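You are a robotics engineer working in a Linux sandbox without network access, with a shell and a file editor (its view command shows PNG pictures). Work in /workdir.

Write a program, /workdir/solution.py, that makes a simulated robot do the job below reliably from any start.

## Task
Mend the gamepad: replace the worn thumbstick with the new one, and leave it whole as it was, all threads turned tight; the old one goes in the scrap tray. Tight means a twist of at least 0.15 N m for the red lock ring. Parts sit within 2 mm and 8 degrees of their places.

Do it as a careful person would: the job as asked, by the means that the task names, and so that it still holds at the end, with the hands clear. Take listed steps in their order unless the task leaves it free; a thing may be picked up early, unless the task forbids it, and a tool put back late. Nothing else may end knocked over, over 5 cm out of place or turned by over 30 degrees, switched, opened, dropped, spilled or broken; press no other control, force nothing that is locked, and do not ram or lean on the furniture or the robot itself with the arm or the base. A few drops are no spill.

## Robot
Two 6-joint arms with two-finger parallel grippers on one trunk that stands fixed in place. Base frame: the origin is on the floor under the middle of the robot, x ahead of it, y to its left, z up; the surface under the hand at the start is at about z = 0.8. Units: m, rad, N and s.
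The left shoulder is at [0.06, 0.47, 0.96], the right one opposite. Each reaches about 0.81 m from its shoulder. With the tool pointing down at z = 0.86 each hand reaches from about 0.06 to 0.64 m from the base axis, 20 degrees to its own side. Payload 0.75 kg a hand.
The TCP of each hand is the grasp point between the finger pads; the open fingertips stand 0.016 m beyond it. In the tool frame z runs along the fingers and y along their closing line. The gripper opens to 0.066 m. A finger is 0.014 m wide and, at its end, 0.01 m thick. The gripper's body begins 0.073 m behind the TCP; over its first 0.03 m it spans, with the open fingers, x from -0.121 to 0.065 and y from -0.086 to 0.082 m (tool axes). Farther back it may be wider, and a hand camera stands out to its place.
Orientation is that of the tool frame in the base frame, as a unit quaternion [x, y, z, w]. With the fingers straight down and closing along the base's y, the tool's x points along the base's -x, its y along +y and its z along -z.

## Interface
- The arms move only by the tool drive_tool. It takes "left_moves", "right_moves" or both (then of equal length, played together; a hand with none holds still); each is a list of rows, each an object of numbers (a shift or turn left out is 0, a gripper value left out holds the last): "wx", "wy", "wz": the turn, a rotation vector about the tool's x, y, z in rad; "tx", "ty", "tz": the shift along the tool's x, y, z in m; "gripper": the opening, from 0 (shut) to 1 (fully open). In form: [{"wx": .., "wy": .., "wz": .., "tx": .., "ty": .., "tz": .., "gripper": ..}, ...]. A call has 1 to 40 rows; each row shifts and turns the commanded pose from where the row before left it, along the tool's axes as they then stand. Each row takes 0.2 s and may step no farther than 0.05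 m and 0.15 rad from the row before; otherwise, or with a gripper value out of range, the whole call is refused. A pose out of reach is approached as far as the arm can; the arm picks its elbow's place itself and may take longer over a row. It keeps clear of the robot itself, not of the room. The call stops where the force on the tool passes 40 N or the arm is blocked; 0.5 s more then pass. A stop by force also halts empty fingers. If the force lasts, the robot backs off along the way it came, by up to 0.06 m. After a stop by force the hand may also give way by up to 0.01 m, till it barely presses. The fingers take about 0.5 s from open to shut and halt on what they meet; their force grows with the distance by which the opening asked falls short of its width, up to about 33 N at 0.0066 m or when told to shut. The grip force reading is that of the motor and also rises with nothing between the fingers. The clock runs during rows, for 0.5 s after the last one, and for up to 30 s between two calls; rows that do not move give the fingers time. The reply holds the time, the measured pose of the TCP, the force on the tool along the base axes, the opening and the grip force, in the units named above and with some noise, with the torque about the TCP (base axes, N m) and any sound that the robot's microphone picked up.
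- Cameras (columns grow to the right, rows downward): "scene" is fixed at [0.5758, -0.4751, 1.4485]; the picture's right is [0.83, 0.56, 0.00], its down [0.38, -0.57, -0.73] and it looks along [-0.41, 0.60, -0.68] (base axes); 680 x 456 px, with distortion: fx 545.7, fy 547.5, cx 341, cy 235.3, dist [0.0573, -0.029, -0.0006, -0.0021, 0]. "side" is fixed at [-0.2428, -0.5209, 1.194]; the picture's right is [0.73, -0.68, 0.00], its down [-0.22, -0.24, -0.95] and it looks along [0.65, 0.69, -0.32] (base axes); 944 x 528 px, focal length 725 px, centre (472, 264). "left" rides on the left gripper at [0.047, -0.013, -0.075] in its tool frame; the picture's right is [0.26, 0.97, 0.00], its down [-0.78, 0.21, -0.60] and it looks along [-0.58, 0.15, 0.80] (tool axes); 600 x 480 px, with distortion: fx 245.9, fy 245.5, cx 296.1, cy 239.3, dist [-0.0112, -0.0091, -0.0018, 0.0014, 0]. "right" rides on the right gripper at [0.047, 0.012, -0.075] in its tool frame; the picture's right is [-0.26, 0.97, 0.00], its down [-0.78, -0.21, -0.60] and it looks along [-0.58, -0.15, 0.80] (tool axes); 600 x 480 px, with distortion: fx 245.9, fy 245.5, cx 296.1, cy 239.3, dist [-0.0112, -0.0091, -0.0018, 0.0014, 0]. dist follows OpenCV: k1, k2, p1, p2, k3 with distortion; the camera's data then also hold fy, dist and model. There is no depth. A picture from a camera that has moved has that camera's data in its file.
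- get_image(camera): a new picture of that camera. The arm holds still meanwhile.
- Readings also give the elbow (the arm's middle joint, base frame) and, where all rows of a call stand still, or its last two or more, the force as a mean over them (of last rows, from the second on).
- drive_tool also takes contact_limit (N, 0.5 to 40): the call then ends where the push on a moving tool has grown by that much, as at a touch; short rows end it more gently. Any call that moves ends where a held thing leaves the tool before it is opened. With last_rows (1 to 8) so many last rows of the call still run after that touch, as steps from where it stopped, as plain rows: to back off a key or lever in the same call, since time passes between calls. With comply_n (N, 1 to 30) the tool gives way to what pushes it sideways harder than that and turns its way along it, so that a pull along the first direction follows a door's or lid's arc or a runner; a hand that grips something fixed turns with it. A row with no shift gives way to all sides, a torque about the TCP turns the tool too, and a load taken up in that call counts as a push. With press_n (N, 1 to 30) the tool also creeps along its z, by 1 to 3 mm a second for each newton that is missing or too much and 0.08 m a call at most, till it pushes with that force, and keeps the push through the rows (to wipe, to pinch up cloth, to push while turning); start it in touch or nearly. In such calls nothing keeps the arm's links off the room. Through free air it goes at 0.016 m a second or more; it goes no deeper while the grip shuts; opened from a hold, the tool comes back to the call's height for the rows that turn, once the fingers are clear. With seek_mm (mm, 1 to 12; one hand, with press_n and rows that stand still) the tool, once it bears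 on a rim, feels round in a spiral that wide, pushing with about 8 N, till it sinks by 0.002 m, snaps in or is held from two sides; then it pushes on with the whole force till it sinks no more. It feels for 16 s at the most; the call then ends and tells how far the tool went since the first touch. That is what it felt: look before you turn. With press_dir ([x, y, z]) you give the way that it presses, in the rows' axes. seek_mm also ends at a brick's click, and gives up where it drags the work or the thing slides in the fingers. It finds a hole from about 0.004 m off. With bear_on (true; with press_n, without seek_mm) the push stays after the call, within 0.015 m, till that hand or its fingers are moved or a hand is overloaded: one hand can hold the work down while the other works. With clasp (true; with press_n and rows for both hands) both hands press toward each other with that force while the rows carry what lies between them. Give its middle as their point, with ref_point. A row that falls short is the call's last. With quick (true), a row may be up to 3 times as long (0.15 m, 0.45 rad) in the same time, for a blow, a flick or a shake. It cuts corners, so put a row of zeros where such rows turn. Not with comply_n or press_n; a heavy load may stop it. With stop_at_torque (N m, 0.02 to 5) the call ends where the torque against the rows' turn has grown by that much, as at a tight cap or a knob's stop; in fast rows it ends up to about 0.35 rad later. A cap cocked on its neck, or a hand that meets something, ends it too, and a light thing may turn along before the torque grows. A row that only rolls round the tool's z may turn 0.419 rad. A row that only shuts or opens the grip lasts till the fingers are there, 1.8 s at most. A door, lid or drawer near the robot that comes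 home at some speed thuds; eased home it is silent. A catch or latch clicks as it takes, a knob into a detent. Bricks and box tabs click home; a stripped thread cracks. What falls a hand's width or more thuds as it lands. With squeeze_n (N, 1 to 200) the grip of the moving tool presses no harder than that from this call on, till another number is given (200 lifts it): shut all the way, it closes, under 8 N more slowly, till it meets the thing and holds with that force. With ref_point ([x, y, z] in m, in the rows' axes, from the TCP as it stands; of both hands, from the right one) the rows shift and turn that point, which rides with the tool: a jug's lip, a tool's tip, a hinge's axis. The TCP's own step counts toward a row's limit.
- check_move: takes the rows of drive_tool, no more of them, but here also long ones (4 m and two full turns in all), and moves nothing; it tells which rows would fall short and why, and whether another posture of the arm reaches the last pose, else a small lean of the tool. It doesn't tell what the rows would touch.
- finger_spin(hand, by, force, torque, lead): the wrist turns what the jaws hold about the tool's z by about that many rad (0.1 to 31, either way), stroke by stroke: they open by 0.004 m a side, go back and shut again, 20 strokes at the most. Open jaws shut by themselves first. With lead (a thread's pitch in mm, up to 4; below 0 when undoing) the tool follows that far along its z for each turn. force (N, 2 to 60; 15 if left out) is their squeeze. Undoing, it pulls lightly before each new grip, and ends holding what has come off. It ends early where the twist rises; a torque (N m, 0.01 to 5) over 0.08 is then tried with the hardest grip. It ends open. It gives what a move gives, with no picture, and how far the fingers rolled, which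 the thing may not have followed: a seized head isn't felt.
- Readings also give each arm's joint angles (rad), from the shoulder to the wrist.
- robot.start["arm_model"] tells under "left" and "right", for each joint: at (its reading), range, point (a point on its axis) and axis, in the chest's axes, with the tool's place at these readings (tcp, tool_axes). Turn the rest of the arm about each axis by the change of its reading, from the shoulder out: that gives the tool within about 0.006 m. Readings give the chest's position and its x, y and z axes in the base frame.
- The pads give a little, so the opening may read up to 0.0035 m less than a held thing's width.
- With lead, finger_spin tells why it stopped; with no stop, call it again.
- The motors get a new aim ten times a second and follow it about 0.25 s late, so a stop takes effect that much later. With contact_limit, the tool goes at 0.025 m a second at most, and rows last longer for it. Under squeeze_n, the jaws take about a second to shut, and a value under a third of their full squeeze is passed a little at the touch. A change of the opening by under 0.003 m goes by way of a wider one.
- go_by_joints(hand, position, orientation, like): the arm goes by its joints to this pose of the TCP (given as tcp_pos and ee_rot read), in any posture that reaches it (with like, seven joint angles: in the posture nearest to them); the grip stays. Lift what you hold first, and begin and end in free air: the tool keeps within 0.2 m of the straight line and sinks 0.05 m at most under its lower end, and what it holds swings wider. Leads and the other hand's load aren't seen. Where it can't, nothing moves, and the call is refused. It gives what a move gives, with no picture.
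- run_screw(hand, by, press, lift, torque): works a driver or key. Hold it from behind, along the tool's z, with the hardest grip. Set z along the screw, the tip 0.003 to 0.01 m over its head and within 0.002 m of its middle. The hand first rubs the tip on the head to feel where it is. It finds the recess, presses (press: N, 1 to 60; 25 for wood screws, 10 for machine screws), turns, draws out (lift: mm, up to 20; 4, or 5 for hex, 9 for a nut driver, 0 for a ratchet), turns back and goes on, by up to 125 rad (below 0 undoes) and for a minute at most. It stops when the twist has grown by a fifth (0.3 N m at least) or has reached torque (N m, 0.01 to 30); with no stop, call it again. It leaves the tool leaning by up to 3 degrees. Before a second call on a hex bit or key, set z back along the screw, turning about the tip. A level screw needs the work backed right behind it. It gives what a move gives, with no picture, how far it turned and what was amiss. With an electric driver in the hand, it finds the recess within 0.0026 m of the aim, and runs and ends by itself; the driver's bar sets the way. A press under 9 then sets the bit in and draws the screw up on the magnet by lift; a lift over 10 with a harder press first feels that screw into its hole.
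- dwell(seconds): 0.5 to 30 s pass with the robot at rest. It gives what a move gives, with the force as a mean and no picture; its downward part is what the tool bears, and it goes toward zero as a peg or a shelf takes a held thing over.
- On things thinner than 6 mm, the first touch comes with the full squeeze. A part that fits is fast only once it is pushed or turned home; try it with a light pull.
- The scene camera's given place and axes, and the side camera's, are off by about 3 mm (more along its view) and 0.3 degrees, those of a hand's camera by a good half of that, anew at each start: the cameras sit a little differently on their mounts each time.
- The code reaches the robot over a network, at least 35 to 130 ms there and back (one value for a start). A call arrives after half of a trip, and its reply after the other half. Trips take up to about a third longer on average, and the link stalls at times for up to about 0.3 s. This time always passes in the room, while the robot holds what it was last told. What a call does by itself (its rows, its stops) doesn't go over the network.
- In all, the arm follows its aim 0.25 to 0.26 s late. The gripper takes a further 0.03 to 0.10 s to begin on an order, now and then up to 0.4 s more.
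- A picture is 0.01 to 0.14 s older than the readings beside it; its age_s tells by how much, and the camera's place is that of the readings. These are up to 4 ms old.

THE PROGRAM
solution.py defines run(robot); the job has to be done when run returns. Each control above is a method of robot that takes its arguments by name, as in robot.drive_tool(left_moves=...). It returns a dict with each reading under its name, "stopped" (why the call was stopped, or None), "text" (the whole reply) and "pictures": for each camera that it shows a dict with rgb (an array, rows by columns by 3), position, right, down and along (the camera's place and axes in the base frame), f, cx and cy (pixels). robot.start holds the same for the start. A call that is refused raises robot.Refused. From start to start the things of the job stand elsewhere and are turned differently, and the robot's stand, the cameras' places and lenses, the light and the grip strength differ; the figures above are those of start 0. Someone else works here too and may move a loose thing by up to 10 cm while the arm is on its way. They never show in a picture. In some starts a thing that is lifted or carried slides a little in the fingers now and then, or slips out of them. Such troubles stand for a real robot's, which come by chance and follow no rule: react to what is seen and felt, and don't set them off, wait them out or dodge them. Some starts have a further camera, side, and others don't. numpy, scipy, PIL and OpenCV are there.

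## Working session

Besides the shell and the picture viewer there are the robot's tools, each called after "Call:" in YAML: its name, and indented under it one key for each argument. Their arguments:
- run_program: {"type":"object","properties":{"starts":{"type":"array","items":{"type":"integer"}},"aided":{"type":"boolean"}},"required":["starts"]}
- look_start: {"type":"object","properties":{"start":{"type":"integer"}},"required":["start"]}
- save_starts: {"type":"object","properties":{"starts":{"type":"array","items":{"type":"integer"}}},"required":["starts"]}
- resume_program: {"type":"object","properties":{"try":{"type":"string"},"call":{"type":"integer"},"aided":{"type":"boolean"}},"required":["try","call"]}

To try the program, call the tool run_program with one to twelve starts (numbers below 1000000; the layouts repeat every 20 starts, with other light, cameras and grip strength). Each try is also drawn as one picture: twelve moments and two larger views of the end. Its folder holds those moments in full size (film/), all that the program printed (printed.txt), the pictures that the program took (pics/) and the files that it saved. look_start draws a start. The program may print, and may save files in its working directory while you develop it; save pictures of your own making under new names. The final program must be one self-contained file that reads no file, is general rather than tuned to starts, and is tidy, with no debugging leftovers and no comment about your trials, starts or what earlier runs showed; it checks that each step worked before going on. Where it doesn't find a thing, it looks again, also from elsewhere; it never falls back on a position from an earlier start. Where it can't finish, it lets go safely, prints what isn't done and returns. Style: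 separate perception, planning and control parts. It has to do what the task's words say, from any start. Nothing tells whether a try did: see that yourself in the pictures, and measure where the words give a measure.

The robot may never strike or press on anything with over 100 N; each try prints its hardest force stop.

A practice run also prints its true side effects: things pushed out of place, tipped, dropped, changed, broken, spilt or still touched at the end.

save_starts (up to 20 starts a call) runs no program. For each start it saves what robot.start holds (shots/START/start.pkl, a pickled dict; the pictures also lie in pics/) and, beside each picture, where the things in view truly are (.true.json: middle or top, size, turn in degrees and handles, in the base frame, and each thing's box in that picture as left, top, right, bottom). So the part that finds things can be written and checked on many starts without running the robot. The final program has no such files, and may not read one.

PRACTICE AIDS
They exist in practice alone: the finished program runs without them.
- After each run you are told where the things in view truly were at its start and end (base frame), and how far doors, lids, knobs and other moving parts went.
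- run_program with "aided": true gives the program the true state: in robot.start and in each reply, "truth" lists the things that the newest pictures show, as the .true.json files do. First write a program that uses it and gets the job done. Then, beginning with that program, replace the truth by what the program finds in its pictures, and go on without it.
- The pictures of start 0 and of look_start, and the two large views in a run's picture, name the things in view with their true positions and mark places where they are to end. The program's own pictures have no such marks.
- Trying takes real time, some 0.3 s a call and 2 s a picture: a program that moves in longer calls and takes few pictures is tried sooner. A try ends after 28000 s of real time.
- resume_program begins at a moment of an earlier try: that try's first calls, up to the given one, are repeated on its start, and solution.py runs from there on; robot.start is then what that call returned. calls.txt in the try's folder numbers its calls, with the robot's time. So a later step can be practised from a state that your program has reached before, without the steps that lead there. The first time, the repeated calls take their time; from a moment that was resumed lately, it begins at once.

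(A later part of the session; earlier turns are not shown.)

```bash
cd /workdir; ls; wc -l src/*.py; ls dev | head -100; ls runs | tail -20
```

```text
dev
pics
runs
shots
solution.py
src
src_040
src_bak1
src_bak2
src_bak3
src_bak4
src_bak5
start0
  106 src/a_geometry.py
  198 src/b_shapes.py
  324 src/c_perception.py
  255 src/d_planning.py
  388 src/e_control.py
  205 src/f_bench.py
  357 src/g_skills.py
  161 src/h_job.py
 1994 total
__pycache__
ba.py
build.py
cam.py
cap.py
capsurv.py
ctl0.py
ctl1.py
dv.py
exp1.py
exp2.py
exp3.py
exp4.py
exp5.py
exp6.py
fake.py
fake2.py
fingermodel.py
hooks.py
inner.pkl
kin.py
models.py
mont.py
padmodel.py
pics.py
plan0.py
prog.py
src036.py
src037.py
src040.py
st_s0.pkl
st_s101.pkl
st_s102.pkl
st_s104.pkl
st_s108.pkl
st_s111.pkl
st_s112.pkl
st_s116.pkl
st_s119.pkl
st_s139.pkl
st_s14.pkl
st_s144.pkl
st_s17.pkl
st_s3.pkl
surv
surv.py
t1.py
t10.py
t11.py
t12.py
t13.py
t14.py
t15.py
t2.py
t3.py
t4.py
t5.py
t6.py
t7.py
t8.py
t9.py
t_sync.py
texts.py
tr.sh
u1.py
u2.py
u3.py
u4.py
u5.py
u6.py
u7.py
u8.py
v1.py
v2.py
v3.py
v4.py
v5.py
v6.py
v7.py
vis.py
vis_old.py
w1.py
w2.py
w3.py
w4.py
w5.py
w6.py
w7.py
w8.py
x1.py
x2.py
x3.py
x4.py
y1.py
y2.py
y3.py
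y4.py
y5.py
037_start133
037_start135
037_start136
037_start138
037_start139
037_start142
038_start2
039_start135
040_start143
040_start144
040_start145
040_start147
040_start151
040_start154
040_start155
040_start156
040_start159
040_start162
040_start169
040_start170
```

```bash
cd /workdir; cat src/a_geometry.py src/b_shapes.py
```

```text
"""Replaces the worn thumbstick of a gamepad.

The file has five parts: geometry, the shapes of the things, perception, planning and
control, followed by the job itself. Lengths are in mm and angles in rad. The world frame
lies on the table under the middle of the gamepad's cover, with y toward the thumbstick.
"""
from collections import namedtuple
from contextlib import suppress
from itertools import islice, product

import cv2
import numpy as np
from numpy.linalg import inv, norm
from scipy import ndimage
from scipy.optimize import least_squares
from scipy.spatial import ConvexHull, cKDTree
from scipy.spatial.transform import Rotation


class Trouble(Exception):
    """A step did not go as planned; the text says what was seen or felt."""


class Stopped(Trouble):
    """The robot ended a move early."""


class Awkward(Trouble):
    """A thing can't be brought to its place as it lies, or as it is held."""


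# ======================================================================================
# Geometry
# ======================================================================================

X, Y, Z = 0, 1, 2
UP = np.array([0.0, 0.0, 1.0])
DEG, TURN = np.pi / 180, 2 * np.pi


def frame(position=(0, 0, 0), rotation=np.eye(3)):
    """A pose as a 4 x 4 matrix; stacks of positions or rotations give stacks of poses."""
    position, rotation = np.asarray(position, float), np.asarray(rotation, float)
    pose = np.zeros(np.broadcast_shapes(position.shape[:-1], rotation.shape[:-2]) + (4, 4))
    pose[..., :3, :3], pose[..., :3, 3], pose[..., 3, 3] = rotation, position, 1
    return pose


def turn(axis, angle):
    """A turn about one coordinate axis."""
    pose = frame(np.zeros(np.shape(angle) + (3,)))
    i, j = (axis + 1) % 3, (axis + 2) % 3
    pose[..., i, i] = pose[..., j, j] = np.cos(angle)
    pose[..., j, i], pose[..., i, j] = np.sin(angle), -np.sin(angle)
    return pose


def twist(step):
    """The pose given by a shift and a rotation vector."""
    return frame(step[:3], Rotation.from_rotvec(step[3:6]).as_matrix())


def untwist(pose):
    return np.r_[pose[:3, 3], Rotation.from_matrix(pose[:3, :3]).as_rotvec()]


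def from_axes(position_m, axes):
    """A pose from a position in metres and three rounded axes."""
    return frame(1e3 * np.array(position_m), Rotation.from_matrix(np.transpose(axes)).as_matrix())


def place(pose, points):
    """Points of a pose's own frame, given in the frame that the pose stands in."""
    points = np.asarray(points, float)
    origin = pose[..., :3, 3] if points.ndim == 1 or pose.ndim == 2 else pose[..., None, :3, 3]
    return points @ np.swapaxes(pose[..., :3, :3], -1, -2) + origin


def raised(pose, height):
    return frame(height * UP) @ pose


def backed(pose, distance):
    """A tool pose drawn back along its fingers."""
    return pose @ frame(-distance * UP)


def heading(pose):
    return np.arctan2(pose[..., 1, 0], pose[..., 0, 0])


def slant(pose):
    """The angle between a pose's z and straight up."""
    return np.arccos(np.clip(pose[..., 2, 2], -1, 1))


def wrapped(angle, period=TURN):
    return (angle + period / 2) % period - period / 2


def lattice(*axes):
    return np.stack(np.meshgrid(*axes, indexing="ij"), -1)


def circle(count):
    return np.arange(count) * TURN / count
# ======================================================================================
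# Shapes of the things
# ======================================================================================

WOOD, WHITE, DARK, BLACK = (175, 150, 115), (205, 205, 200), (52, 52, 55), (30, 28, 28)
RED, ORANGE, PINK = (190, 35, 30), (215, 90, 45), (220, 145, 150)
GREEN, BLUE, GREY, METAL = (25, 110, 60), (30, 90, 175), (135, 130, 120), (165, 155, 135)
UNKNOWN = (np.nan,) * 3

PAD_TOP = 31.1            # the shell, on which the cover sits
WELL = (0.0, 26.0)        # the axis of the thumbstick's well
WELL_RIM = 35.85
HANDLES = [(-27, 61, PAD_TOP), (-27, -61, PAD_TOP)]       # bare shell beside the cover
WAIST = [(-18, 1, PAD_TOP)]                               # bare shell under the cover
STICK_SEAT, RING_SEAT = 16.0, 31.4
STICK_HEIGHT, RING_HEIGHT, COVER_HEIGHT = 40.0, 8.2, 10.9
RING_RADIUS, COVER_RADIUS, CAP_RADIUS = 22.3, 25.84, 9.42
SHEET = 2.0               # the top plates of the ring and the cover
BLOCK_HEIGHT, TRAY_HEIGHT, TRAY_FLOOR = 12.0, 22.0, 4.0


def tone(rgb):
    """Brightness and two colour differences that change little with the shading."""
    rgb = np.asarray(rgb, np.float32)
    mean = rgb.mean(-1)
    gain = 170 / (mean + 40)
    return np.stack([1.7 * mean, gain * (rgb[..., 0] - rgb[..., 1]), gain * (rgb[..., 1] - rgb[..., 2])], -1)


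def loft(centres, profile, count=32):
    """Circles of (radius, height) about (x, y) centres; a third number widens a centre's circles."""
    angles = circle(count) + np.pi / count
    rays = np.c_[np.cos(angles), np.sin(angles)] / np.cos(np.pi / count) ** (2 / 3)
    return np.vstack([np.c_[centre[:2] + rays * (radius + sum(centre[2:])), np.full(count, height)]
                      for radius, height in profile for centre in centres])


def box(xs, ys, zs):
    return lattice(xs, ys, zs).reshape(-1, 3).astype(float)


class Solid:
    """A convex piece of a thing. Its weight is how far its outline is trusted in a picture."""

    def __init__(self, points, colour, weight=1.0, holes=()):
        self.points, self.rgb, self.colour, self.weight, self.holes = points, colour, tone(colour), weight, holes
        self.faces = np.unique(ConvexHull(points).equations.round(5), axis=0)
        self.sheet = points[:, 2].max() - np.array([0, SHEET])
        self.loops = [(points, 1)] + [(loft([(x, y)], [(radius, z)], 48), -1)
                                      for x, y, radius in holes for z in self.sheet]

    def shifted(self, offset):
        holes = [(x + offset[0], y + offset[1], radius) for x, y, radius in self.holes]
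        return Solid(self.points + offset, self.rgb, self.weight, holes)

    def depth(self, eye, rays):
        """How far along each ray the solid is met; infinite for a miss."""
        gap, speed = -(self.faces[:, :3] @ eye + self.faces[:, 3]), rays @ self.faces[:, :3].T
        with np.errstate(divide="ignore", invalid="ignore"):
            enter = np.where(speed < 0, gap / speed, 0).max(1)
            met = enter < np.where(speed > 0, gap / speed, np.inf).min(1)
            for x, y, radius in self.holes:
                off = [norm(eye[:2] + rays[:, :2] * (z - eye[2]) / rays[:, 2:] - (x, y), axis=1) for z in self.sheet]
                met &= np.maximum(*off) > radius
        return np.where(met, enter, np.inf)


def shell_solids():
    """The gamepad's white body with its keys and its trackball."""
    def half(centres, radius):
        edge = [(radius - 5.71 * (1 - np.cos(a)), PAD_TOP - 5.71 * (1 - np.sin(a))) for a in np.linspace(0, np.pi / 2, 5)]
        return [Solid(loft(centres, [(radius, 18.82)] + edge, 36), WHITE, 0.5),
                Solid(loft(centres, [(radius - 4, 5), (radius - 0.2, 10), (radius - 0.2, 18.82)], 24), DARK, 0)]

    solids = half(list(product((1.46, 22.36), (-48.05, 48.05))), 32.44)
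    for side in (1, -1):
        solids += half([(-29.84, 62.9 * side), (0, 53.66 * side, 7.7)], 19.81)
        solids.append(Solid(box((38.73, 43.15), (8.74 * side, 17.2 * side), (PAD_TOP, 31.76)), DARK))
    for a, b in ((11.22, 3.53), (3.53, 11.22)):
        solids.append(Solid(box((30.95 - a, 30.95 + a), (56.93 - b, 56.93 + b), (PAD_TOP, 33.15)), DARK))
    for angle, colour in zip(-circle(4), ((95, 45, 140), (190, 115, 70), (115, 125, 135), (190, 175, 130))):
        centre = (30.94 + 9.97 * np.cos(angle), -56.86 + 9.97 * np.sin(angle))
        solids.append(Solid(loft([centre], [(4.59, PAD_TOP), (4.59, 33.15), (4.0, 33.75)], 16), colour))
    ball = [(13.94 * np.cos(a), 33 + 13.94 * np.sin(a)) for a in np.linspace(0.1, 1.5, 8)]
    return solids + [Solid(loft([(0, -26)], ball, 24), WHITE, 0.3)]


def inner_solids():
    """What the cover hides: the threaded wall of the well, its floor and the trackball's retainer."""
    return [Solid(loft([WELL], [(18.0, PAD_TOP), (18.0, WELL_RIM)], 40), (70, 68, 70), 2),
            Solid(loft([WELL], [(15.6, WELL_RIM), (15.6, WELL_RIM + 0.02)], 40), (15, 80, 45)),
            Solid(loft([(0, -26)], [(22.7, PAD_TOP), (22.7, 32.2), (20.5, 34.5)], 40), DARK)]


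def fixture_solids():
    """The plate and the pegs between which the gamepad lies loose."""
    pegs = [(-25.9, 89.1), (-25.9, -89.1), (22, 87.1), (22, -87.1), (-37.4, 0), (61.3, 16), (61.3, -16)]
    return [Solid(box((-59.75, 67.8), (-95.7, 95.7), (0, 4)), (70, 75, 85))] + \
        [Solid(loft([peg], [(5.9, 5), (5.9, 18)], 16), BLACK, 0.3) for peg in pegs]


def cover_solids():
    body = loft([(0, 25.91), (0, -25.91)], [(COVER_RADIUS, 0), (COVER_RADIUS, COVER_HEIGHT)], 48)
    return [Solid(body, DARK, holes=[(0, 26, 12.8), (0, -26, 12.8)])]


def ring_solids():
    return [Solid(loft([(0, 0)], [(RING_RADIUS, 0), (RING_RADIUS, RING_HEIGHT)], 48), RED, holes=[(0, 0, 10.5)])]


def stick_solids(cap_colour):
    """From the foot up: plug (long along y), board, body, dome, stem and cap."""
    return [Solid(box((-1.89, 1.89), (-5.64, 5.64), (0, 7.5)), BLACK),
            Solid(box((-10.35, 10.35), (-10.35, 10.35), (7.5, 9.6)), GREEN),
            Solid(box((-10, 10), (-10, 10), (9.6, 21.4)), METAL, 0.5),
            Solid(loft([(0, 0)], [(9.76, 21.4), (9.76, 23.5), (3.6, 28.6)], 24), BLACK, 0.7),
            Solid(loft([(0, 0)], [(3.8, 28.6), (3.8, 33.3)], 12), BLACK, 0.5),
            Solid(loft([(0, 0)], [(CAP_RADIUS, 33.3), (CAP_RADIUS, 39.4), (8.7, STICK_HEIGHT)]), cap_colour)]


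def tray_solids():
    return [Solid(loft(list(product((-28, 28), (-30.5, 30.5))), [(9, 0), (9, TRAY_HEIGHT)], 16), ORANGE)]


def block_solids():
    return [Solid(box((-25, 25), (-25, 25), (0, BLOCK_HEIGHT)), PINK)]


def card_solids():
    """The repair card: a board that leans back over its foot, and the props behind it."""
    board = np.vstack([box((-49, -47), (-90, 90), (0,)), box((8, 10), (-90, 90), (101,))])
    props = np.vstack([box((-45, 49), (-65, 65), (0,)), box((0,), (-65, 65), (80,))])
    return [Solid(board, WHITE), Solid(box((-49, 49), (-90, 90), (0, 1.5)), WHITE), Solid(props, WHITE, 0)]


def finger_solids(side):
    """One finger in the tool frame with its pad at y = 0: the blade, and the root behind it."""
    blade = np.array([[8.44, 0.09, 16.21], [-1.29, -0.06, 15.81], [8.44, 1.75, 16.21], [-1.29, 1.6, 15.81],
                      [-23.02, 5.87, -45], [18.5, 1.7, -28], [17.27, 21.1, -28], [-13, 22, -28], [-23.02, 22, -45]])
    root = np.vstack([loft([(24, -45)], [(9, 0), (9, 23)], 12)[:, [0, 2, 1]], box((-27, 26), (-1, 25), (-75, -52)),
                      [[19.5, -0.5, -25], [18.3, 24, -25], [-17, -0.5, -28]]])
    return [Solid(blade * (1, side, 1), (25, 20, 15)), Solid(root * (1, side, 1), UNKNOWN, 0)]


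def shut_hand_solids():
    """A roomy outline of the shut fingers, for masking them in the other hand's pictures."""
    return [Solid(np.vstack([box((-4, 11), (-5, 5), (18,)), box((-29, 30), (-27, 27), (-30, -75))]), UNKNOWN, 0)]


# A thing is spotted by a patch of a colour (or of lettering) and a radius about its point mark, which may lie at any of
# the levels. Stances are the ways in which it may be turned; span is how far off a spot may be.
Cue = namedtuple("Cue", "mark colour radius levels stances span")


class Thing:
    """A thing's shape, how to look for it and where it was last seen.

    A part of the gamepad also has its seat there, its width between the fingers and its ways of resting on a table.
    """

    def __init__(self, name, solids, cue, seat=None, width=None, rests=(np.eye(4),)):
        self.name, self.solids, self.cue, self.width, self.rests = name, solids, cue, width, np.array(rests)
        self.points = np.vstack([solid.points for solid in solids])
        self.middle = (self.points.min(0) + self.points.max(0)) / 2
        self.seat = None if seat is None else frame(seat)
        self.pose, self.lost = np.eye(4), True

    @property
    def body(self):
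        return self.solids, self.pose

    def seated_solids(self):
        return [solid.shifted(self.seat[:3, 3]) for solid in self.solids]


def make_stick(name, cap_colour, mark, colour):
    tipped = [turn(Z, way) @ turn(Y, tilt * DEG) for tilt in (25, 50, 70, 90) for way in circle(18)]
    cue = Cue(mark * UP, colour, 10, np.arange(9.0, 64, 6), [*turn(Z, circle(24)[:6]), *tipped], (8, 8, 8))
    lying = frame((-STICK_HEIGHT / 2, 0, 10.35)) @ turn(Y, np.pi / 2) @ turn(Z, circle(4))
    return Thing(name, stick_solids(cap_colour), cue, (*WELL, STICK_SEAT), 19.5, [np.eye(4), *lying])


def make_parts():
    """The cover, the lock ring, the worn stick and the new one."""
    cover = Cue(COVER_HEIGHT * UP, DARK, 26, [11, 15, 42], turn(Z, circle(24)[:12]), (32, 32, 0))
    ring = Cue(RING_HEIGHT * UP, RED, 22, [8, 12, 20, 40], [np.eye(4)], (12, 12, 4))
    return (Thing("cover", cover_solids(), cover, PAD_TOP * UP, 2 * COVER_RADIUS),
            Thing("lock ring", ring_solids(), ring, (*WELL, RING_SEAT), 2 * RING_RADIUS),
            make_stick("worn thumbstick", GREY, 24, BLACK), make_stick("new thumbstick", BLUE, 37, BLUE))


def make_furniture(cover):
    """The closed gamepad on its plate, the scrap tray, the spare part's block and the repair card."""
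    whole = shell_solids() + cover.seated_solids() + fixture_solids()[:1]
    return (Thing("gamepad", whole, Cue(0 * UP, WHITE, 60, [0], turn(Z, circle(18)), (200, 330, 0))),
            Thing("scrap tray", tray_solids(), Cue(12 * UP, ORANGE, 38, [12], turn(Z, circle(24)[:12]), (16, 16, 0))),
            Thing("block", block_solids(), Cue(12 * UP, PINK, 25, [12], turn(Z, circle(24)[:6]), (16, 16, 0))),
            Thing("repair card", card_solids(), Cue(np.array([-20, 0, 50]), None, 60, [50], turn(Z, circle(24)), (27, 27, 0))))
```

```bash
cd /workdir; cat src/c_perception.py
```

```text
# ======================================================================================
# Perception
# ======================================================================================

Edges = namedtuple("Edges", "points pixels normals steps weights")
Fit = namedtuple("Fit", "pose quality count")
CLEAR_FIT, SURE_FIT = 0.45, 0.55      # the share of an outline that is found in a fit that counts, and in one beyond doubt


class View:
    """An undistorted picture and its camera's pose. Bodies are (solids, pose) pairs."""

    def __init__(self, picture, pose, gains=1.0):
        self.focal = np.array([picture["f"], picture.get("fy", picture["f"])], float)
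        self.centre = np.array([picture["cx"], picture["cy"]], float)
        self.size = np.array(picture["rgb"].shape[1::-1])
        lens = np.diag(np.r_[self.focal, 1])
        lens[:2, 2] = self.centre
        maps = cv2.initUndistortRectifyMap(lens, np.array(picture.get("dist", np.zeros(5)), float), None, lens,
                                           tuple(map(int, self.size)), cv2.CV_32FC1)
        self.rgb = cv2.remap(np.ascontiguousarray(picture["rgb"]), *maps, cv2.INTER_CUBIC, borderMode=cv2.BORDER_REPLICATE)
        source = np.dstack(maps)
        self.valid = ((source > 2) & (source < self.size - 3)).all(-1).astype(np.uint8)
        self.clear = self.valid.copy()
        self.pose, self.fingers = pose, []
        self.develop(gains)

    def develop(self, gains):
        self.gains, self.image = gains, tone(self.rgb * np.float32(gains))
        self.soft = cv2.GaussianBlur(self.image, (0, 0), 1.5)

    def balance(self):
        """Evens out exposure and colour cast, so that the table about the gamepad gets the colour WOOD."""
        points = lattice(np.arange(-110, 200, 4), np.arange(-280, 300, 4), [0]).reshape(-1, 3)
        colours = self.sample(self.rgb, self.pixels(points[self.shows(points)]))
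        tones = tone(colours)
        woody = colours[(tones[:, 0] > 90) & (tones[:, 2] > 10) & (abs(tones[:, 1] - 0.4 * tones[:, 2]) < 0.8 * tones[:, 2])]
        if len(woody) > 150:
            self.develop(np.array(WOOD) / np.median(woody, 0))

    def add_fingers(self, bodies):
        """Takes note of the fingers, given in the camera's frame, that hide part of the picture."""
        self.fingers = bodies
        self.clear = self.valid & ~self.silhouette([(solids, self.pose @ pose) for solids, pose in bodies], 3)

    def project(self, local):
        return local[..., :2] / np.maximum(local[..., 2:], 1.0) * self.focal + self.centre

    def pixels(self, points):
        return self.project(place(inv(self.pose), points))

    def rays(self, pixels):
        return np.concatenate([(pixels - self.centre) / self.focal, np.ones(pixels.shape[:-1] + (1,))], -1)

    @staticmethod
    def sample(layer, pixels):
        """A layer's values at any array of pixels; zero outside the picture."""
        flat = np.clip(pixels, -9999, 9999).astype(np.float32).reshape(-1, 2)
        rows = np.pad(flat, ((0, -len(flat) % 1024), (0, 0))).reshape(-1, 1024, 2)
        values = cv2.remap(layer, rows, None, cv2.INTER_LINEAR).reshape((-1,) + layer.shape[2:])
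        return values[:len(flat)].reshape(pixels.shape[:-1] + layer.shape[2:])

    def shows(self, points):
        return self.sample(self.clear, self.pixels(points)) > 0

    def silhouette(self, bodies, margin=0):
        mask = np.zeros_like(self.valid)
        for solids, pose in bodies:
            for solid in solids:
                local = place(inv(self.pose) @ pose, solid.points)
                if (local[:, 2] > 5).sum() > 2:
                    hull = cv2.convexHull(self.project(local[local[:, 2] > 5]).round().astype(np.int32))
                    cv2.fillConvexPoly(mask, hull, 1)
        return cv2.dilate(mask, np.ones((2 * margin + 1,) * 2, np.uint8))

    def cast(self, bodies, pixels, fingers=()):
        """For each pixel the depth, the colour and the running number of the nearest solid."""
        rays = self.rays(pixels)
        depth, label = np.full(len(rays), np.inf), np.full(len(rays), -1)
        colour = np.tile(tone(WOOD), (len(rays), 1))
        local = [(solids, inv(self.pose) @ pose) for solids, pose in bodies] + list(fingers)
        for number, (solid, pose) in enumerate((solid, pose) for solids, pose in local for solid in solids):
            corners = self.project(place(pose, solid.points))
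            near = np.flatnonzero(((pixels >= corners.min(0)) & (pixels <= corners.max(0))).all(1))
            if len(near):
                met = solid.depth(-pose[:3, 3] @ pose[:3, :3], rays[near] @ pose[:3, :3])
                front = met < depth[near]
                depth[near[front]], label[near[front]], colour[near[front]] = met[front], number, solid.colour
        return depth, colour, label


def outline(view, solids, pose, others):
    """Points on the visible outlines of the solids, with the step in colour expected across each."""
    seen_as, found = inv(view.pose) @ pose, []
    for number, solid in enumerate(solids):
        for loop, outward in solid.loops if solid.weight else ():
            local = place(seen_as, loop)
            if local[:, 2].min() < 5:
                continue
            corners = view.project(local)
            start = cv2.convexHull(corners.astype(np.float32), returnPoints=False)[:, 0]
            end = np.roll(start, -1)
            sides = corners[end] - corners[start]
            run = np.r_[0, np.cumsum(norm(sides, axis=1) + 1e-9)]
            count = int(np.clip(run[-1] / 3, 8, 1000))
            side, share = np.divmod(np.interp((np.arange(count) + 0.5) * run[-1] / count, run, np.arange(len(run))), 1)
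            side = side.astype(int)
            first, last = start[side], end[side]
            share = share * local[first, 2] / (share * local[first, 2] + (1 - share) * local[last, 2])
            points = loop[first] + share[:, None] * (loop[last] - loop[first])
            normals = outward * sides[side, ::-1] * (1, -1) / np.diff(run)[side, None]
            found.append(np.c_[points, normals, np.full(count, number), np.full(count, solid.weight)])
    found = np.vstack(found) if found else np.zeros((0, 7))
    local = place(seen_as, found[:, :3])
    pixels, normals, count = view.project(local), found[:, 3:5], len(found)
    if not count:
        return Edges(*np.zeros((5, 0, 3)))
    depth, colour, label = view.cast([(solids, pose), *others],
                                     np.vstack([pixels - 0.7 * normals, pixels + 1.5 * normals]), view.fingers)
    steps = colour[count:] - colour[:count]
    keep = (label[:count] == found[:, 5]) & (depth[count:] > local[:, 2] - 3) & (norm(np.nan_to_num(steps), axis=1) > 40)
    keep &= view.sample(view.valid, pixels) > 0
    return Edges(found[keep, :3], pixels[keep], normals[keep], steps[keep], found[keep, 6])


def match(view, edges, reach):
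    """Where the picture has each expected edge, within reach pixels, and how clear it is there."""
    offsets = np.arange(-reach - 1, reach + 1.01, 0.5)
    across = edges.pixels[:, None] + offsets[:, None] * edges.normals[:, None]
    along = 0.7 * edges.normals[:, None, ::-1] * (1, -1)
    contrast = norm(edges.steps, axis=1, keepdims=True)
    colours = (view.sample(view.image, across + along) + view.sample(view.image, across - along)) / 2
    profile = (colours * edges.steps[:, None]).sum(-1) / contrast ** 2
    slope = (profile[:, 3:] + profile[:, 2:-1] - profile[:, 1:-2] - profile[:, :-3]) / 2
    before, here, after, at = slope[:, :-2], slope[:, 1:-1], slope[:, 2:], offsets[2:-3] + 0.25
    score = (np.minimum(here, 0.5) * np.exp(-0.5 * (at / reach) ** 2) + 0.01 * here) * (here >= np.maximum(before, after))
    best = np.arange(len(score)), score.argmax(1)
    bend = np.minimum(before[best] - 2 * here[best] + after[best], -1e-6)
    offset = at[best[1]] + 0.5 * np.clip(0.5 * (before[best] - after[best]) / bend, -0.5, 0.5)
    clarity = np.clip((here[best] - 0.05) / 0.1, 0, 1) * (score[best] > 0)
    return edges.pixels + offset[:, None] * edges.normals, clarity


def fit(views, solids, pose, spread, others=(), pivot=None, reach=6):
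    """Moves a thing until its outlines lie on the edges in the views.

    spread holds how far it is likely to shift along and to turn about the axes of pivot. The
    result is the pose as the last view sees it; the other cameras may be off by a millimetre.
    """
    pivot = pose if pivot is None else pivot
    stiffness = 1 / np.r_[spread, np.ones(3 * len(views) - 3), np.full(3, 1e-3)] ** 2
    state = np.zeros(len(stiffness))

    def moved(number):
        return frame(state[6 + 3 * number:9 + 3 * number]) @ pivot @ twist(state) @ inv(pivot) @ pose

    for width in (reach, (reach + 2) / 2, (reach + 6) / 4, 2, 2):
        found = [(n, view, outline(view, solids, moved(n), others)) for n, view in enumerate(views)]
        found = [(n, view, edges, *match(view, edges, width)) for n, view, edges in found if len(edges.points) > 5]
        if not found:
            return Fit(pose, 0.0, 0)
        for round_ in range(5):
            hessian, pull, hits = np.diag(stiffness), -stiffness * state, []
            for n, view, edges, targets, clarity in found:
                local = place(inv(view.pose) @ moved(n), edges.points)
                miss = ((targets - view.project(local)) * edges.normals).sum(1)
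                gain = edges.normals * view.focal / local[:, 2:]
                gain = np.c_[gain, -(gain * local[:, :2]).sum(1) / local[:, 2]] @ view.pose[:3, :3].T
                lever = place(frame(-state[:3]) @ twist(state) @ inv(pivot) @ pose, edges.points)
                slopes = np.zeros((len(miss), len(state)))
                slopes[:, :3], slopes[:, 6 + 3 * n:9 + 3 * n] = gain @ pivot[:3, :3], gain
                slopes[:, 3:6] = np.cross(lever, slopes[:, :3])
                weights = clarity * edges.weights / (1 + (miss / max(0.5, 0.6 * width / (1 + round_))) ** 2)
                hessian += (slopes.T * weights) @ slopes
                pull += (slopes.T * weights) @ miss
                hits.append(clarity * (abs(miss) < 1))
            state += np.linalg.solve(hessian, pull)
    hits = np.concatenate(hits)
    return Fit(moved(len(views) - 1), hits.mean(), len(hits))


def settle_fit(views, solids, pose, spread, others=(), pivot=None, reach=8):
    """A rough fit followed by a close one."""
    rough = fit(views, solids, pose, spread, others, pivot, reach)
    return fit(views, solids, rough.pose, spread, others, pivot, 3)


def likeness(image, colour):
    """How much each pixel looks like a colour, from 0 to 1; strong colours may be paler or deeper."""
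    wanted = tone(colour)
    strength = norm(wanted[1:])
    if strength < 20:
        return np.exp(-0.5 * (((image[..., 0] - wanted[0]) / 70) ** 2 + (norm(image[..., 1:], axis=-1) / 35) ** 2))
    along = image[..., 1:] @ wanted[1:] / strength
    aside = image[..., 1:] @ (wanted[2], -wanted[1]) / strength
    return np.clip(along / strength / 0.4 - 0.7, 0, 1) * np.exp(-0.5 * (np.arctan2(aside, along) / 0.3) ** 2)


def lettering(image):
    """Which pixels belong to thin dark strokes on white."""
    paper = cv2.morphologyEx(image, cv2.MORPH_CLOSE, np.ones((9, 9), np.uint8))
    return (paper[..., 0] > 230) & (paper[..., 0] - image[..., 0] > 70) & (norm(image[..., 1:], axis=-1) < 20)


def spots(views, cue, grid):
    """The places in an x, y, z grid where the views agree on a patch of a cue's colour, the best first."""
    total, seen = np.zeros(grid.shape[:3]), np.zeros(grid.shape[:3])
    for view in views:
        pixels = view.pixels(grid)
        layer = likeness(view.soft, cue.colour) if cue.colour else 3 * lettering(view.image)
        total += view.sample(np.float32(layer * view.clear), pixels)
        seen += view.sample(view.clear, pixels)
    size = cue.radius / norm(grid[1, 0, 0] - grid[0, 0, 0])
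    mean = total / (seen + 0.5)
    score = ndimage.gaussian_filter(mean, (size / 2, size / 2, 0)) - ndimage.gaussian_filter(mean, (size * 1.5, size * 1.5, 0))
    peaks = (score == ndimage.maximum_filter(score, (int(2 * size), int(2 * size), 99))) & (score > 0.03)
    return grid[peaks][np.argsort(-score[peaks])]


def resemblance(view, solids, pose, shifts, others):
    """The correlation between the picture and the thing, for each shift of its pose."""
    corners = view.pixels(place(pose, np.vstack([solid.points for solid in solids])))
    low, high = corners.min(0), corners.max(0)
    pixels = (low + (high - low) * lattice(*[np.linspace(-0.1, 1.1, 16)] * 2)).reshape(-1, 2)
    depth, colour, label = view.cast([(solids, pose), *others], pixels)
    own = (label >= 0) & (label < len(solids))
    if own.sum() < 20:
        return np.zeros(len(shifts))
    apart, nearest = ndimage.distance_transform_edt(~own.reshape(16, 16), return_indices=True)
    keep = (apart.ravel() <= 2) & np.isfinite(colour[:, 0])
    points = place(view.pose, view.rays(pixels) * depth.reshape(16, 16)[tuple(nearest)].reshape(-1, 1))
    pixels = view.pixels(points[keep] + shifts[:, None])
    weight = view.sample(view.clear, pixels)[..., None].astype(np.float32)
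    telling = np.sqrt(colour[keep].std(0) + 1)
    pair = [(layer - (layer * weight).sum(1, keepdims=True) / (weight.sum(1, keepdims=True) + 1e-6)) * weight * telling
            for layer in (view.sample(view.soft, pixels), colour[keep][None])]
    scale = np.sqrt((pair[0] ** 2).sum((1, 2)) * (pair[1] ** 2).sum((1, 2))) + 1e-6
    return (pair[0] * pair[1]).sum((1, 2)) / scale * np.minimum(1, weight.mean((1, 2)) / 0.7)


def scan(views, thing, spot, stances, span, step, others):
    """For each stance the score and the pose of the thing's best match within span of a spot, the best first."""
    shifts = lattice(*[step * np.arange(-(reach // step), reach // step + 1) for reach in span]).reshape(-1, 3)
    found = []
    for stance in stances:
        pose = frame(spot, stance[:3, :3]) @ frame(-thing.cue.mark)
        scores = np.mean([resemblance(view, thing.solids, pose, shifts, others) for view in views], 0)
        scores -= place(pose, thing.points)[:, 2].min() + shifts[:, 2] < min(0, spot[2]) - 5
        found.append((scores.max(), frame(shifts[scores.argmax()]) @ pose))
    return sorted(found, key=lambda match: -match[0])


def search(views, thing, spot, stances, span, others=()):
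    """Yields a thing's matches near a spot, refined: the best first, and each turned unlike those before."""
    step, tried = min(9.0, span[0] / 2, thing.cue.radius / 2.5), []
    spins = turn(Z, np.arange(-12, 13, 4) * DEG if len(thing.cue.stances) > 1 else np.zeros(1))
    for score, pose in scan(views, thing, spot, stances, span, step, others):
        if all(norm(untwist(inv(pose) @ earlier)[3:]) > 0.55 for earlier in tried):
            tried.append(pose)
            for finer in (step, step / 2):
                score, pose = scan(views, thing, place(pose, thing.cue.mark), spins @ pose,
                                   np.minimum(span, 3.01 * finer), finer, others)[0]
            yield score, pose


def best_views(views, point, radius, count):
    """Up to count views that show most of a ball about a point, the sharpest last."""
    around = point + radius * lattice(*[(-1, 0, 1)] * 3).reshape(-1, 3)
    return sorted((view for view in views if view.shows(around).mean() > 0.75),
                  key=lambda view: view.focal[0] / norm(view.pose[:3, 3] - point))[-count:]


def find(views, thing, centre, reach, others, guesses=()):
    """Looks for a thing at the guessed poses and within reach of a point of the table; returns its pose, or None."""
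    cue = thing.cue
    wide = reach + 3 * cue.radius
    grid = lattice(*[np.arange(c - wide, c + wide, cue.radius / 4) for c in centre[:2]], cue.levels)
    patches = [spot for spot in spots(views, cue, grid) if abs(spot[:2] - centre[:2]).max() < reach + cue.radius]
    leads = [(place(pose, cue.mark), [pose]) for pose in guesses] + [(spot, cue.stances) for spot in patches[:6]]
    spread = (4, 4, 3, 0.15, 0.15, 0.3) if len(cue.levels) > 1 else (6, 6, 0.3, 0.002, 0.002, 0.3)
    best, least = None, 0.0
    for spot, stances in leads:
        showing = best_views(views, spot, cue.radius, 4)
        for score, pose in islice(search(showing, thing, spot, stances, cue.span, others), 9 if showing else 0):
            if score < 0.4:
                break
            found = settle_fit(showing, thing.solids, pose, spread, others, frame(place(pose, thing.middle)), 4 + cue.radius / 5)
            trace("note", "find", thing.name, score, found.quality, found.pose)
            if score + found.quality > least and found.quality > SURE_FIT:
                best, least = found.pose, score + found.quality
                if least > 1.22 and found.quality > 0.63:
                    return best
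    return best


def refit(view, thing, spread, pivot, others):
    """Follows a thing that is still about where it was; it may have tipped about the pivot's y."""
    found = settle_fit([view], thing.solids, thing.pose, spread, others, pivot)
    if found.quality < SURE_FIT:
        tipped = pivot @ turn(Y, spread[4] * np.arange(-4, 5)) @ inv(pivot) @ thing.pose
        pose = next(search([view], thing, place(thing.pose, thing.cue.mark), tipped, (9, 9, 6), others))[1]
        found = max(found, settle_fit([view], thing.solids, pose, spread, others, pivot), key=lambda one: one.quality)
    for shift in 6 * np.vstack([np.eye(3), -np.eye(3)]):
        if found.quality < CLEAR_FIT:
            other = settle_fit([view], thing.solids, frame(shift) @ thing.pose, spread, others, pivot, 12)
            found = other if other.quality > SURE_FIT else found
    trace("note", "  fit", thing.name, found.quality, found.count, found.pose, untwist(inv(thing.pose) @ found.pose) * np.repeat([1, 57.3], 3))
    return found.pose if found.quality > CLEAR_FIT and found.count > 25 else None


def bare_table(views, floor):
    """Which points of the table some view shows as bare wood."""
    bare = np.zeros(floor.shape[:2], bool)
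    for view in views:
        wood = np.uint8((norm(view.soft[..., 1:] - tone(WOOD)[1:], axis=-1) < 13) & (view.soft[..., 0] > 110))
        bare |= view.sample(cv2.morphologyEx(wood, cv2.MORPH_OPEN, np.ones((5, 5), np.uint8)) * view.clear, view.pixels(floor)) > 0
    return bare


def dull_area(view, tray):
    """How many square millimetres of the tray's inside show something darker than its lettering, and not orange."""
    points = place(tray.pose, lattice(np.arange(-31, 32), np.arange(-33, 34), [TRAY_HEIGHT / 2]).reshape(-1, 3))
    colours = view.sample(view.image, view.pixels(points[view.shows(points)]))
    return np.sum((likeness(colours, ORANGE) < 0.2) & (colours[:, 0] < 220))
```

```bash
cd /workdir; cat src/d_planning.py
```

```text
# ======================================================================================
# Planning
# ======================================================================================

JOINTS = [0, 1, 3, 4, 5, 6]       # the readings of the joints that move
FULL_OPENING = 66.3
DOWN = turn(Y, np.pi)             # the tool with its fingers straight down
FINGERTIP = np.array([3.5, 0.0, 16.0])
SPARE = 13.0                      # how much wider than a thing the fingers are opened
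LEAST_BEND, FIRM_BEND = 0.25, 0.5  # of the elbow: for any move, and for close work
LINK_MASSES = np.array([0, 0.5, 1.0, 0.3, 0.5, 0.6, 0.3])   # rough shares, at the joints and the tool
STAND_EDGE = np.array([170.0, 840.0])                       # x and z of the robot's own stand, in its base frame
HAND_BALLS, HAND_RADII = [(-21, 3, -110), (-8, 0, -40)], np.array([100, 65])    # what the robot keeps off its stand


def skin(boxes, spacing):
    """Points all over the faces of boxes given as (x0, x1, y0, y1, z0, z1)."""
    points = []
    for limits in np.reshape(boxes, (-1, 3, 2)):
        grid = lattice(*[np.linspace(low, high, int((high - low) / spacing) + 2) for low, high in limits])
        points.append(grid[((grid == limits[:, 0]) | (grid == limits[:, 1])).any(-1)])
    return np.vstack(points)


PALM = skin([(-36, 36, -76, 76, -102, -72), (-112, -30, -25, 25, -138, -85),
             (30, 65, -28, 28, -95, -68), (-35, 35, -35, 35, -215, -100)], 18)
FINGER = np.vstack([skin([(-2, 9, 0, 4, 11, 16), (-5, 11, 0, 7, 3, 11), (-8, 13, 0, 11, -6, 3)], 5),
                    skin([(-12, 16, 0, 16, -16, -6), (-18, 19, 0, 22, -28, -16), (-27, 33, 0, 25, -72, -28)], 12)])


def hand_points(opening):
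    finger = FINGER + (0, opening / 2, 0)
    return np.vstack([PALM, finger, finger * (1, -1, 1)])


class Linkage:
    """An arm's ideal chain, as the motors read it, and a calibration of where it truly is."""

    # Likely sizes of the errors: the base's pose, the joints' zeros, their sag, the tool's place.
    ERRORS = np.r_[8, 8, 4, 0.002, 0.002, 0.01, [0.03] * 3, [0.06] * 3, 1e-6, 2e-5, 3e-5, 1e-4, 1e-4, 1e-6, 2, 2, 2]

    def __init__(self, start, side):
        model = start["arm_model"][side]
        at, point = np.array(model["at"])[JOINTS], 1e3 * np.array(model["point"])[JOINTS]
        self.root = from_axes(start["chest position"], start["chest axes"]) @ frame(point[1])
        self.limits = np.array(model["range"])[JOINTS]
        self.sense = np.sign(model["axis"][0][2])
        self.upper = (point[2] - point[1]) @ (turn(Z, self.sense * at[0]) @ turn(Y, at[1]))[:3, :3]
        self.fore, self.hand = norm(point[4] - point[2]), norm(1e3 * np.array(model["tcp"]) - point[4])
        self.base, self.errors = np.eye(4), np.zeros(len(self.ERRORS))

    def links(self, q):
        """The frames of the six joints and of the tool, in the robot's base frame."""
        steps = (turn(Z, self.sense * q[..., 0]), turn(Y, q[..., 1]), frame(self.upper) @ turn(Y, q[..., 2]),
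                 frame(self.fore * UP) @ turn(Z, self.sense * q[..., 3]), turn(Y, q[..., 4]),
                 turn(Z, self.sense * q[..., 5]), frame(self.hand * UP))
        frames = [self.root]
        for step in steps:
            frames.append(frames[-1] @ step)
        return np.stack(frames[1:], -3)

    def axes(self, links):
        return np.stack([links[..., j, :3, Y] if j in (1, 2, 4) else self.sense * links[..., j, :3, Z] for j in range(6)], -2)

    def jacobian(self, q):
        links = self.links(q)
        axes = self.axes(links)
        return np.vstack([np.cross(axes, links[6, :3, 3] - links[:6, :3, 3]).T, axes.T])

    def read_pose(self, q):
        return self.links(q)[..., 6, :, :]

    def read_joints(self, pose, q):
        """Coarsely read joint angles, sharpened with the pose that was read beside them."""
        own, weights = self.read_pose(q), np.repeat([1e-2, 1.0], 3)
        miss = np.r_[pose[:3, 3] - own[:3, 3], untwist(pose @ inv(own))[3:]] * weights
        slopes = self.jacobian(q) * weights[:, None]
        return q + np.linalg.solve(slopes.T @ slopes + np.eye(6), slopes.T @ miss)

    def slack(self, q):
        """How far the true joints lie from their readings: a fixed part and sag under the weight."""
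        links = self.links(q)
        levers = links[..., None, :, :3, 3] - links[..., :6, None, :3, 3]
        moments = (levers * np.triu(np.tile(LINK_MASSES, (6, 1)))[..., None]).sum(-2)
        return self.errors[6:12] + self.errors[12:18] * (self.axes(links) * np.cross(UP, moments)).sum(-1)

    def true_links(self, q):
        links = twist(self.errors) @ self.base @ self.links(q + self.slack(q))
        links[..., 6, :, :] = links[..., 6, :, :] @ frame(self.errors[18:])
        return links

    def pose(self, q):
        """Where the tool truly is in the world."""
        return self.true_links(q)[..., 6, :, :]

    def solve(self, pose):
        """The readings at which the tool has a world pose, with the elbow up and the wrist unflipped."""
        local = inv(twist(self.errors) @ self.base @ self.root) @ pose @ frame(-self.errors[18:])
        wrist = place(local, -self.hand * UP)
        upper, crook = norm(self.upper), np.arctan2(self.upper[0], self.upper[2])
        bend = np.arccos(np.clip(((wrist ** 2).sum(-1) - upper ** 2 - self.fore ** 2) / (2 * upper * self.fore), -1, 0.99))
        swing = np.arctan2(wrist[..., 1], wrist[..., 0])
        pitch = np.arctan2(norm(wrist[..., :2], axis=-1), wrist[..., 2]) - crook \
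            - np.arctan2(self.fore * np.sin(bend), upper + self.fore * np.cos(bend))
        rest = turn(Y, -pitch - bend - crook) @ turn(Z, -swing) @ local
        q = np.stack([self.sense * swing, pitch, bend + crook, self.sense * np.arctan2(rest[..., 1, 2], rest[..., 0, 2]),
                      slant(rest), self.sense * np.arctan2(rest[..., 2, 1], -rest[..., 2, 0])], -1)
        return q - self.slack(q - self.slack(q - self.errors[6:12]))

    def strain(self, pose, least_bend=LEAST_BEND):
        """How awkward the posture at a pose is; infinite out of reach, at the stand or with the elbow too straight."""
        q = self.solve(pose)
        margin = np.minimum(q - self.limits[:, 0], self.limits[:, 1] - q).min(-1)
        bend = q[..., 2] + min(0, self.errors[8]) - np.arctan2(self.upper[0], self.upper[2])
        off_stand = norm(np.maximum(0, place(self.read_pose(q), HAND_BALLS)[..., ::2] - STAND_EDGE), axis=-1) > HAND_RADII
        cost = 20 * np.maximum(0, 0.8 - bend) ** 2 + np.maximum(0, 0.5 - q[..., 4]) + np.maximum(0, 0.4 - margin) \
            + 0.2 * np.maximum(0, abs(q[..., 3]) - 1.2)
        return np.where((margin > 0.12) & (bend > least_bend) & (q[..., 4] > 0.25) & off_stand.all(-1), cost, np.inf)

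    def surface(self, q, points):
        """World points on the hand, given in the tool frame, and along the underside of the forearm."""
        links = self.true_links(q)
        share = np.linspace(0, 1, 12)[:, None]
        forearm = links[..., 2, None, :3, 3] * (1 - share) + links[..., 4, None, :3, 3] * share - 40 * UP
        return np.concatenate([place(links[..., 6, :, :], points), forearm], -2)

    def calibrate(self, sightings):
        """Fits the errors to pairs of readings and tool poses seen against the gamepad."""
        q, seen = (np.array(column) for column in zip(*sightings))
        corners = box((-45, 45), (-75, 75), (15, 45))

        def misses(scaled):
            self.errors = scaled * self.ERRORS
            return np.r_[(place(self.pose(q) @ inv(seen), corners) - corners).ravel() / 0.8, scaled]

        self.errors = least_squares(misses, self.errors / self.ERRORS).x * self.ERRORS


def tool_poses(point, leans=(0, 12, 24, 36, 48, 60, 70)):
    """Tool poses at a point, leaning every way and turned every way about the fingers."""
    lean, way, spin = np.array([(lean * DEG, way, spin) for lean in leans
                                for way in circle(12 if lean else 1) for spin in circle(12)]).T
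    return frame(point) @ turn(Z, way) @ turn(Y, lean) @ turn(Z, spin - way) @ DOWN


def lean_of(pose):
    return np.pi - slant(pose)


Grips = namedtuple("Grips", "poses costs")     # tool poses in a thing's own frame


def upright_grips(spins, tip_height):
    """Grips from straight above, with the wrist on the thing's axis."""
    return Grips(frame((tip_height + FINGERTIP[2]) * UP) @ turn(Z, np.array(spins)) @ DOWN, np.zeros(len(spins)))


def leaning_grips(spins, leans, level, beyond, cost, lift=0.0):
    """Grips that lean either way about the closing line, with the fingertips so far beyond a level of the thing's axis.

    The lift keeps the corner of a leaning finger from dipping under that level.
    """
    lean, spin = lattice(np.union1d(leans, np.negative(leans)) * DEG, spins).reshape(-1, 2).T
    aims = frame((level + lift * abs(np.sin(2 * lean)))[:, None] * UP)
    return Grips(aims @ turn(Z, spin) @ turn(Y, lean) @ DOWN @ frame(beyond * UP - FINGERTIP), cost + 0.5 * abs(lean))


def joined(*grips):
    return Grips(*map(np.concatenate, zip(*grips)))


def repeats(poses, earlier):
    """For each pose of the tool, how many earlier ones put the fingers in much the same place."""
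    earlier = np.reshape(earlier, (-1, 4, 4))
    near = norm(place(poses, FINGERTIP)[:, None] - place(earlier, FINGERTIP), axis=-1) < 7
    return (near & (abs(poses[:, :3, Y] @ earlier[:, :3, Y].T) > 0.94)).sum(1)


def tray_places(stick):
    """Poses of a stick on the middle of the tray's floor, and their costs."""
    stances = tool_poses((0, 0, 0), (0, 20, 40, 55)) @ DOWN @ frame(-stick.middle)
    lowest = place(stances, stick.points)[..., 2].min(-1)
    return frame((TRAY_FLOOR - lowest)[:, None] * UP) @ stances, 0.5 * slant(stances)


def holding_stances(points):
    """Poses of the shut hand, leaning well over, in which its fingertips rest on one of the points."""
    stances = tool_poses((0, 0, 0), (30, 40, 48, 55)) @ frame(-FINGERTIP)
    lowest = place(stances, hand_points(0))[..., 2].min(-1)
    stances = (frame(-0.5 * lowest[:, None] * UP) @ stances)[lowest > -8]
    return (frame(points)[:, None] @ stances).reshape(-1, 4, 4)


def crowding(pose, opening, helpers):
    """Costs for poses of a helper's shut hand that come near a hand at a pose, or on its way up from there."""
    points = place(np.array([pose, raised(pose, 25)]), hand_points(opening)).reshape(-1, 3)
    gaps = cKDTree(points).query(place(helpers, hand_points(0)), distance_upper_bound=35)[0].min(-1)
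    return np.where(gaps > 12, np.maximum(0, 32 - gaps) / 6, np.inf)


class Room:
    """What stands on the table, as heights over a grid, and the distance to it from any point."""

    STEP = 3.0
    LOW, HIGH = np.array([-270.0, -450.0, 0.0]), np.array([330.0, 420.0, 180.0])
    TALL, SHORT = 126.0, 42.0         # heights assumed for things whose shape is not known

    def __init__(self):
        self.axes = [np.arange(low, high, self.STEP) for low, high in zip(self.LOW, self.HIGH)]
        self.floor = lattice(*self.axes[:2], [0.0])[:, :, 0]
        self.unknown = np.full(self.floor.shape[:2], self.TALL)
        self.bare = np.zeros(self.unknown.shape, bool)
        self.furnish([])

    def cells(self, points):
        index = np.round((points - self.LOW) / self.STEP).astype(int)
        return tuple(np.clip(index[..., i], 0, len(axis) - 1) for i, axis in enumerate(self.axes))

    def heights(self, bodies):
        """The top of the bodies over each cell, found by looking down from far above."""
        tops, far = np.zeros(self.unknown.shape), 1e6
        for solids, pose in bodies:
            for solid in solids:
                rows, columns = self.cells(place(pose, solid.points))[:2]
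                patch = np.s_[rows.min():rows.max() + 1, columns.min():columns.max() + 1]
                rays = (self.floor[patch].reshape(-1, 3) / far - UP) @ pose[:3, :3]
                depth = solid.depth(place(inv(pose), far * UP), rays).reshape(tops[patch].shape)
                tops[patch] = np.maximum(tops[patch], far - depth)
        return tops

    def chart(self, bare, bodies, height):
        """Notes the bare table; whatever else is on it, besides the bodies, is given a height."""
        table = cv2.fillConvexPoly(np.zeros(bare.shape, np.uint8), cv2.convexHull(cv2.findNonZero(np.uint8(bare))), 1)
        known = ndimage.binary_dilation(self.heights(bodies) > 0, iterations=4)
        clutter = ndimage.binary_opening(ndimage.binary_erosion(table, iterations=5) & ~bare & ~known, np.ones((3, 3)))
        self.unknown = height * clutter
        self.bare = ndimage.binary_erosion(table, iterations=9) & ~clutter

    def furnish(self, bodies):
        self.tops = np.maximum(self.unknown, self.heights(bodies))
        self.field = self.STEP * ndimage.distance_transform_edt(self.axes[2] + self.STEP / 2 > self.tops[..., None])

    def distance(self, points):
        """The distance of points from the things on the table; the table itself is not counted."""
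        return self.field[self.cells(points)] - self.STEP / 2 + np.maximum(0, points[..., 2] - self.HIGH[2])

    def free_places(self, thing):
        """Poses in which a thing can rest on bare table, and costs that favour room near the gamepad."""
        space = self.STEP * ndimage.distance_transform_edt(self.bare & (self.tops == 0))
        stances = (turn(Z, circle(8))[:, None] @ thing.rests).reshape(-1, 4, 4)
        near = (space > 20) & (norm(self.floor[..., :2] - WELL, axis=-1) < 240)
        poses = (frame(self.floor[::5, ::5][near[::5, ::5]])[:, None] @ stances).reshape(-1, 4, 4)
        gaps = space[self.cells(place(poses, np.vstack([thing.points[::5], thing.points[::9] / 2])))[:2]].min(-1)
        costs = norm(poses[:, :2, 3] - WELL, axis=1) / 300 + np.maximum(0, 30 - gaps) / 15
        return poses[gaps > 10], costs[gaps > 10]
```

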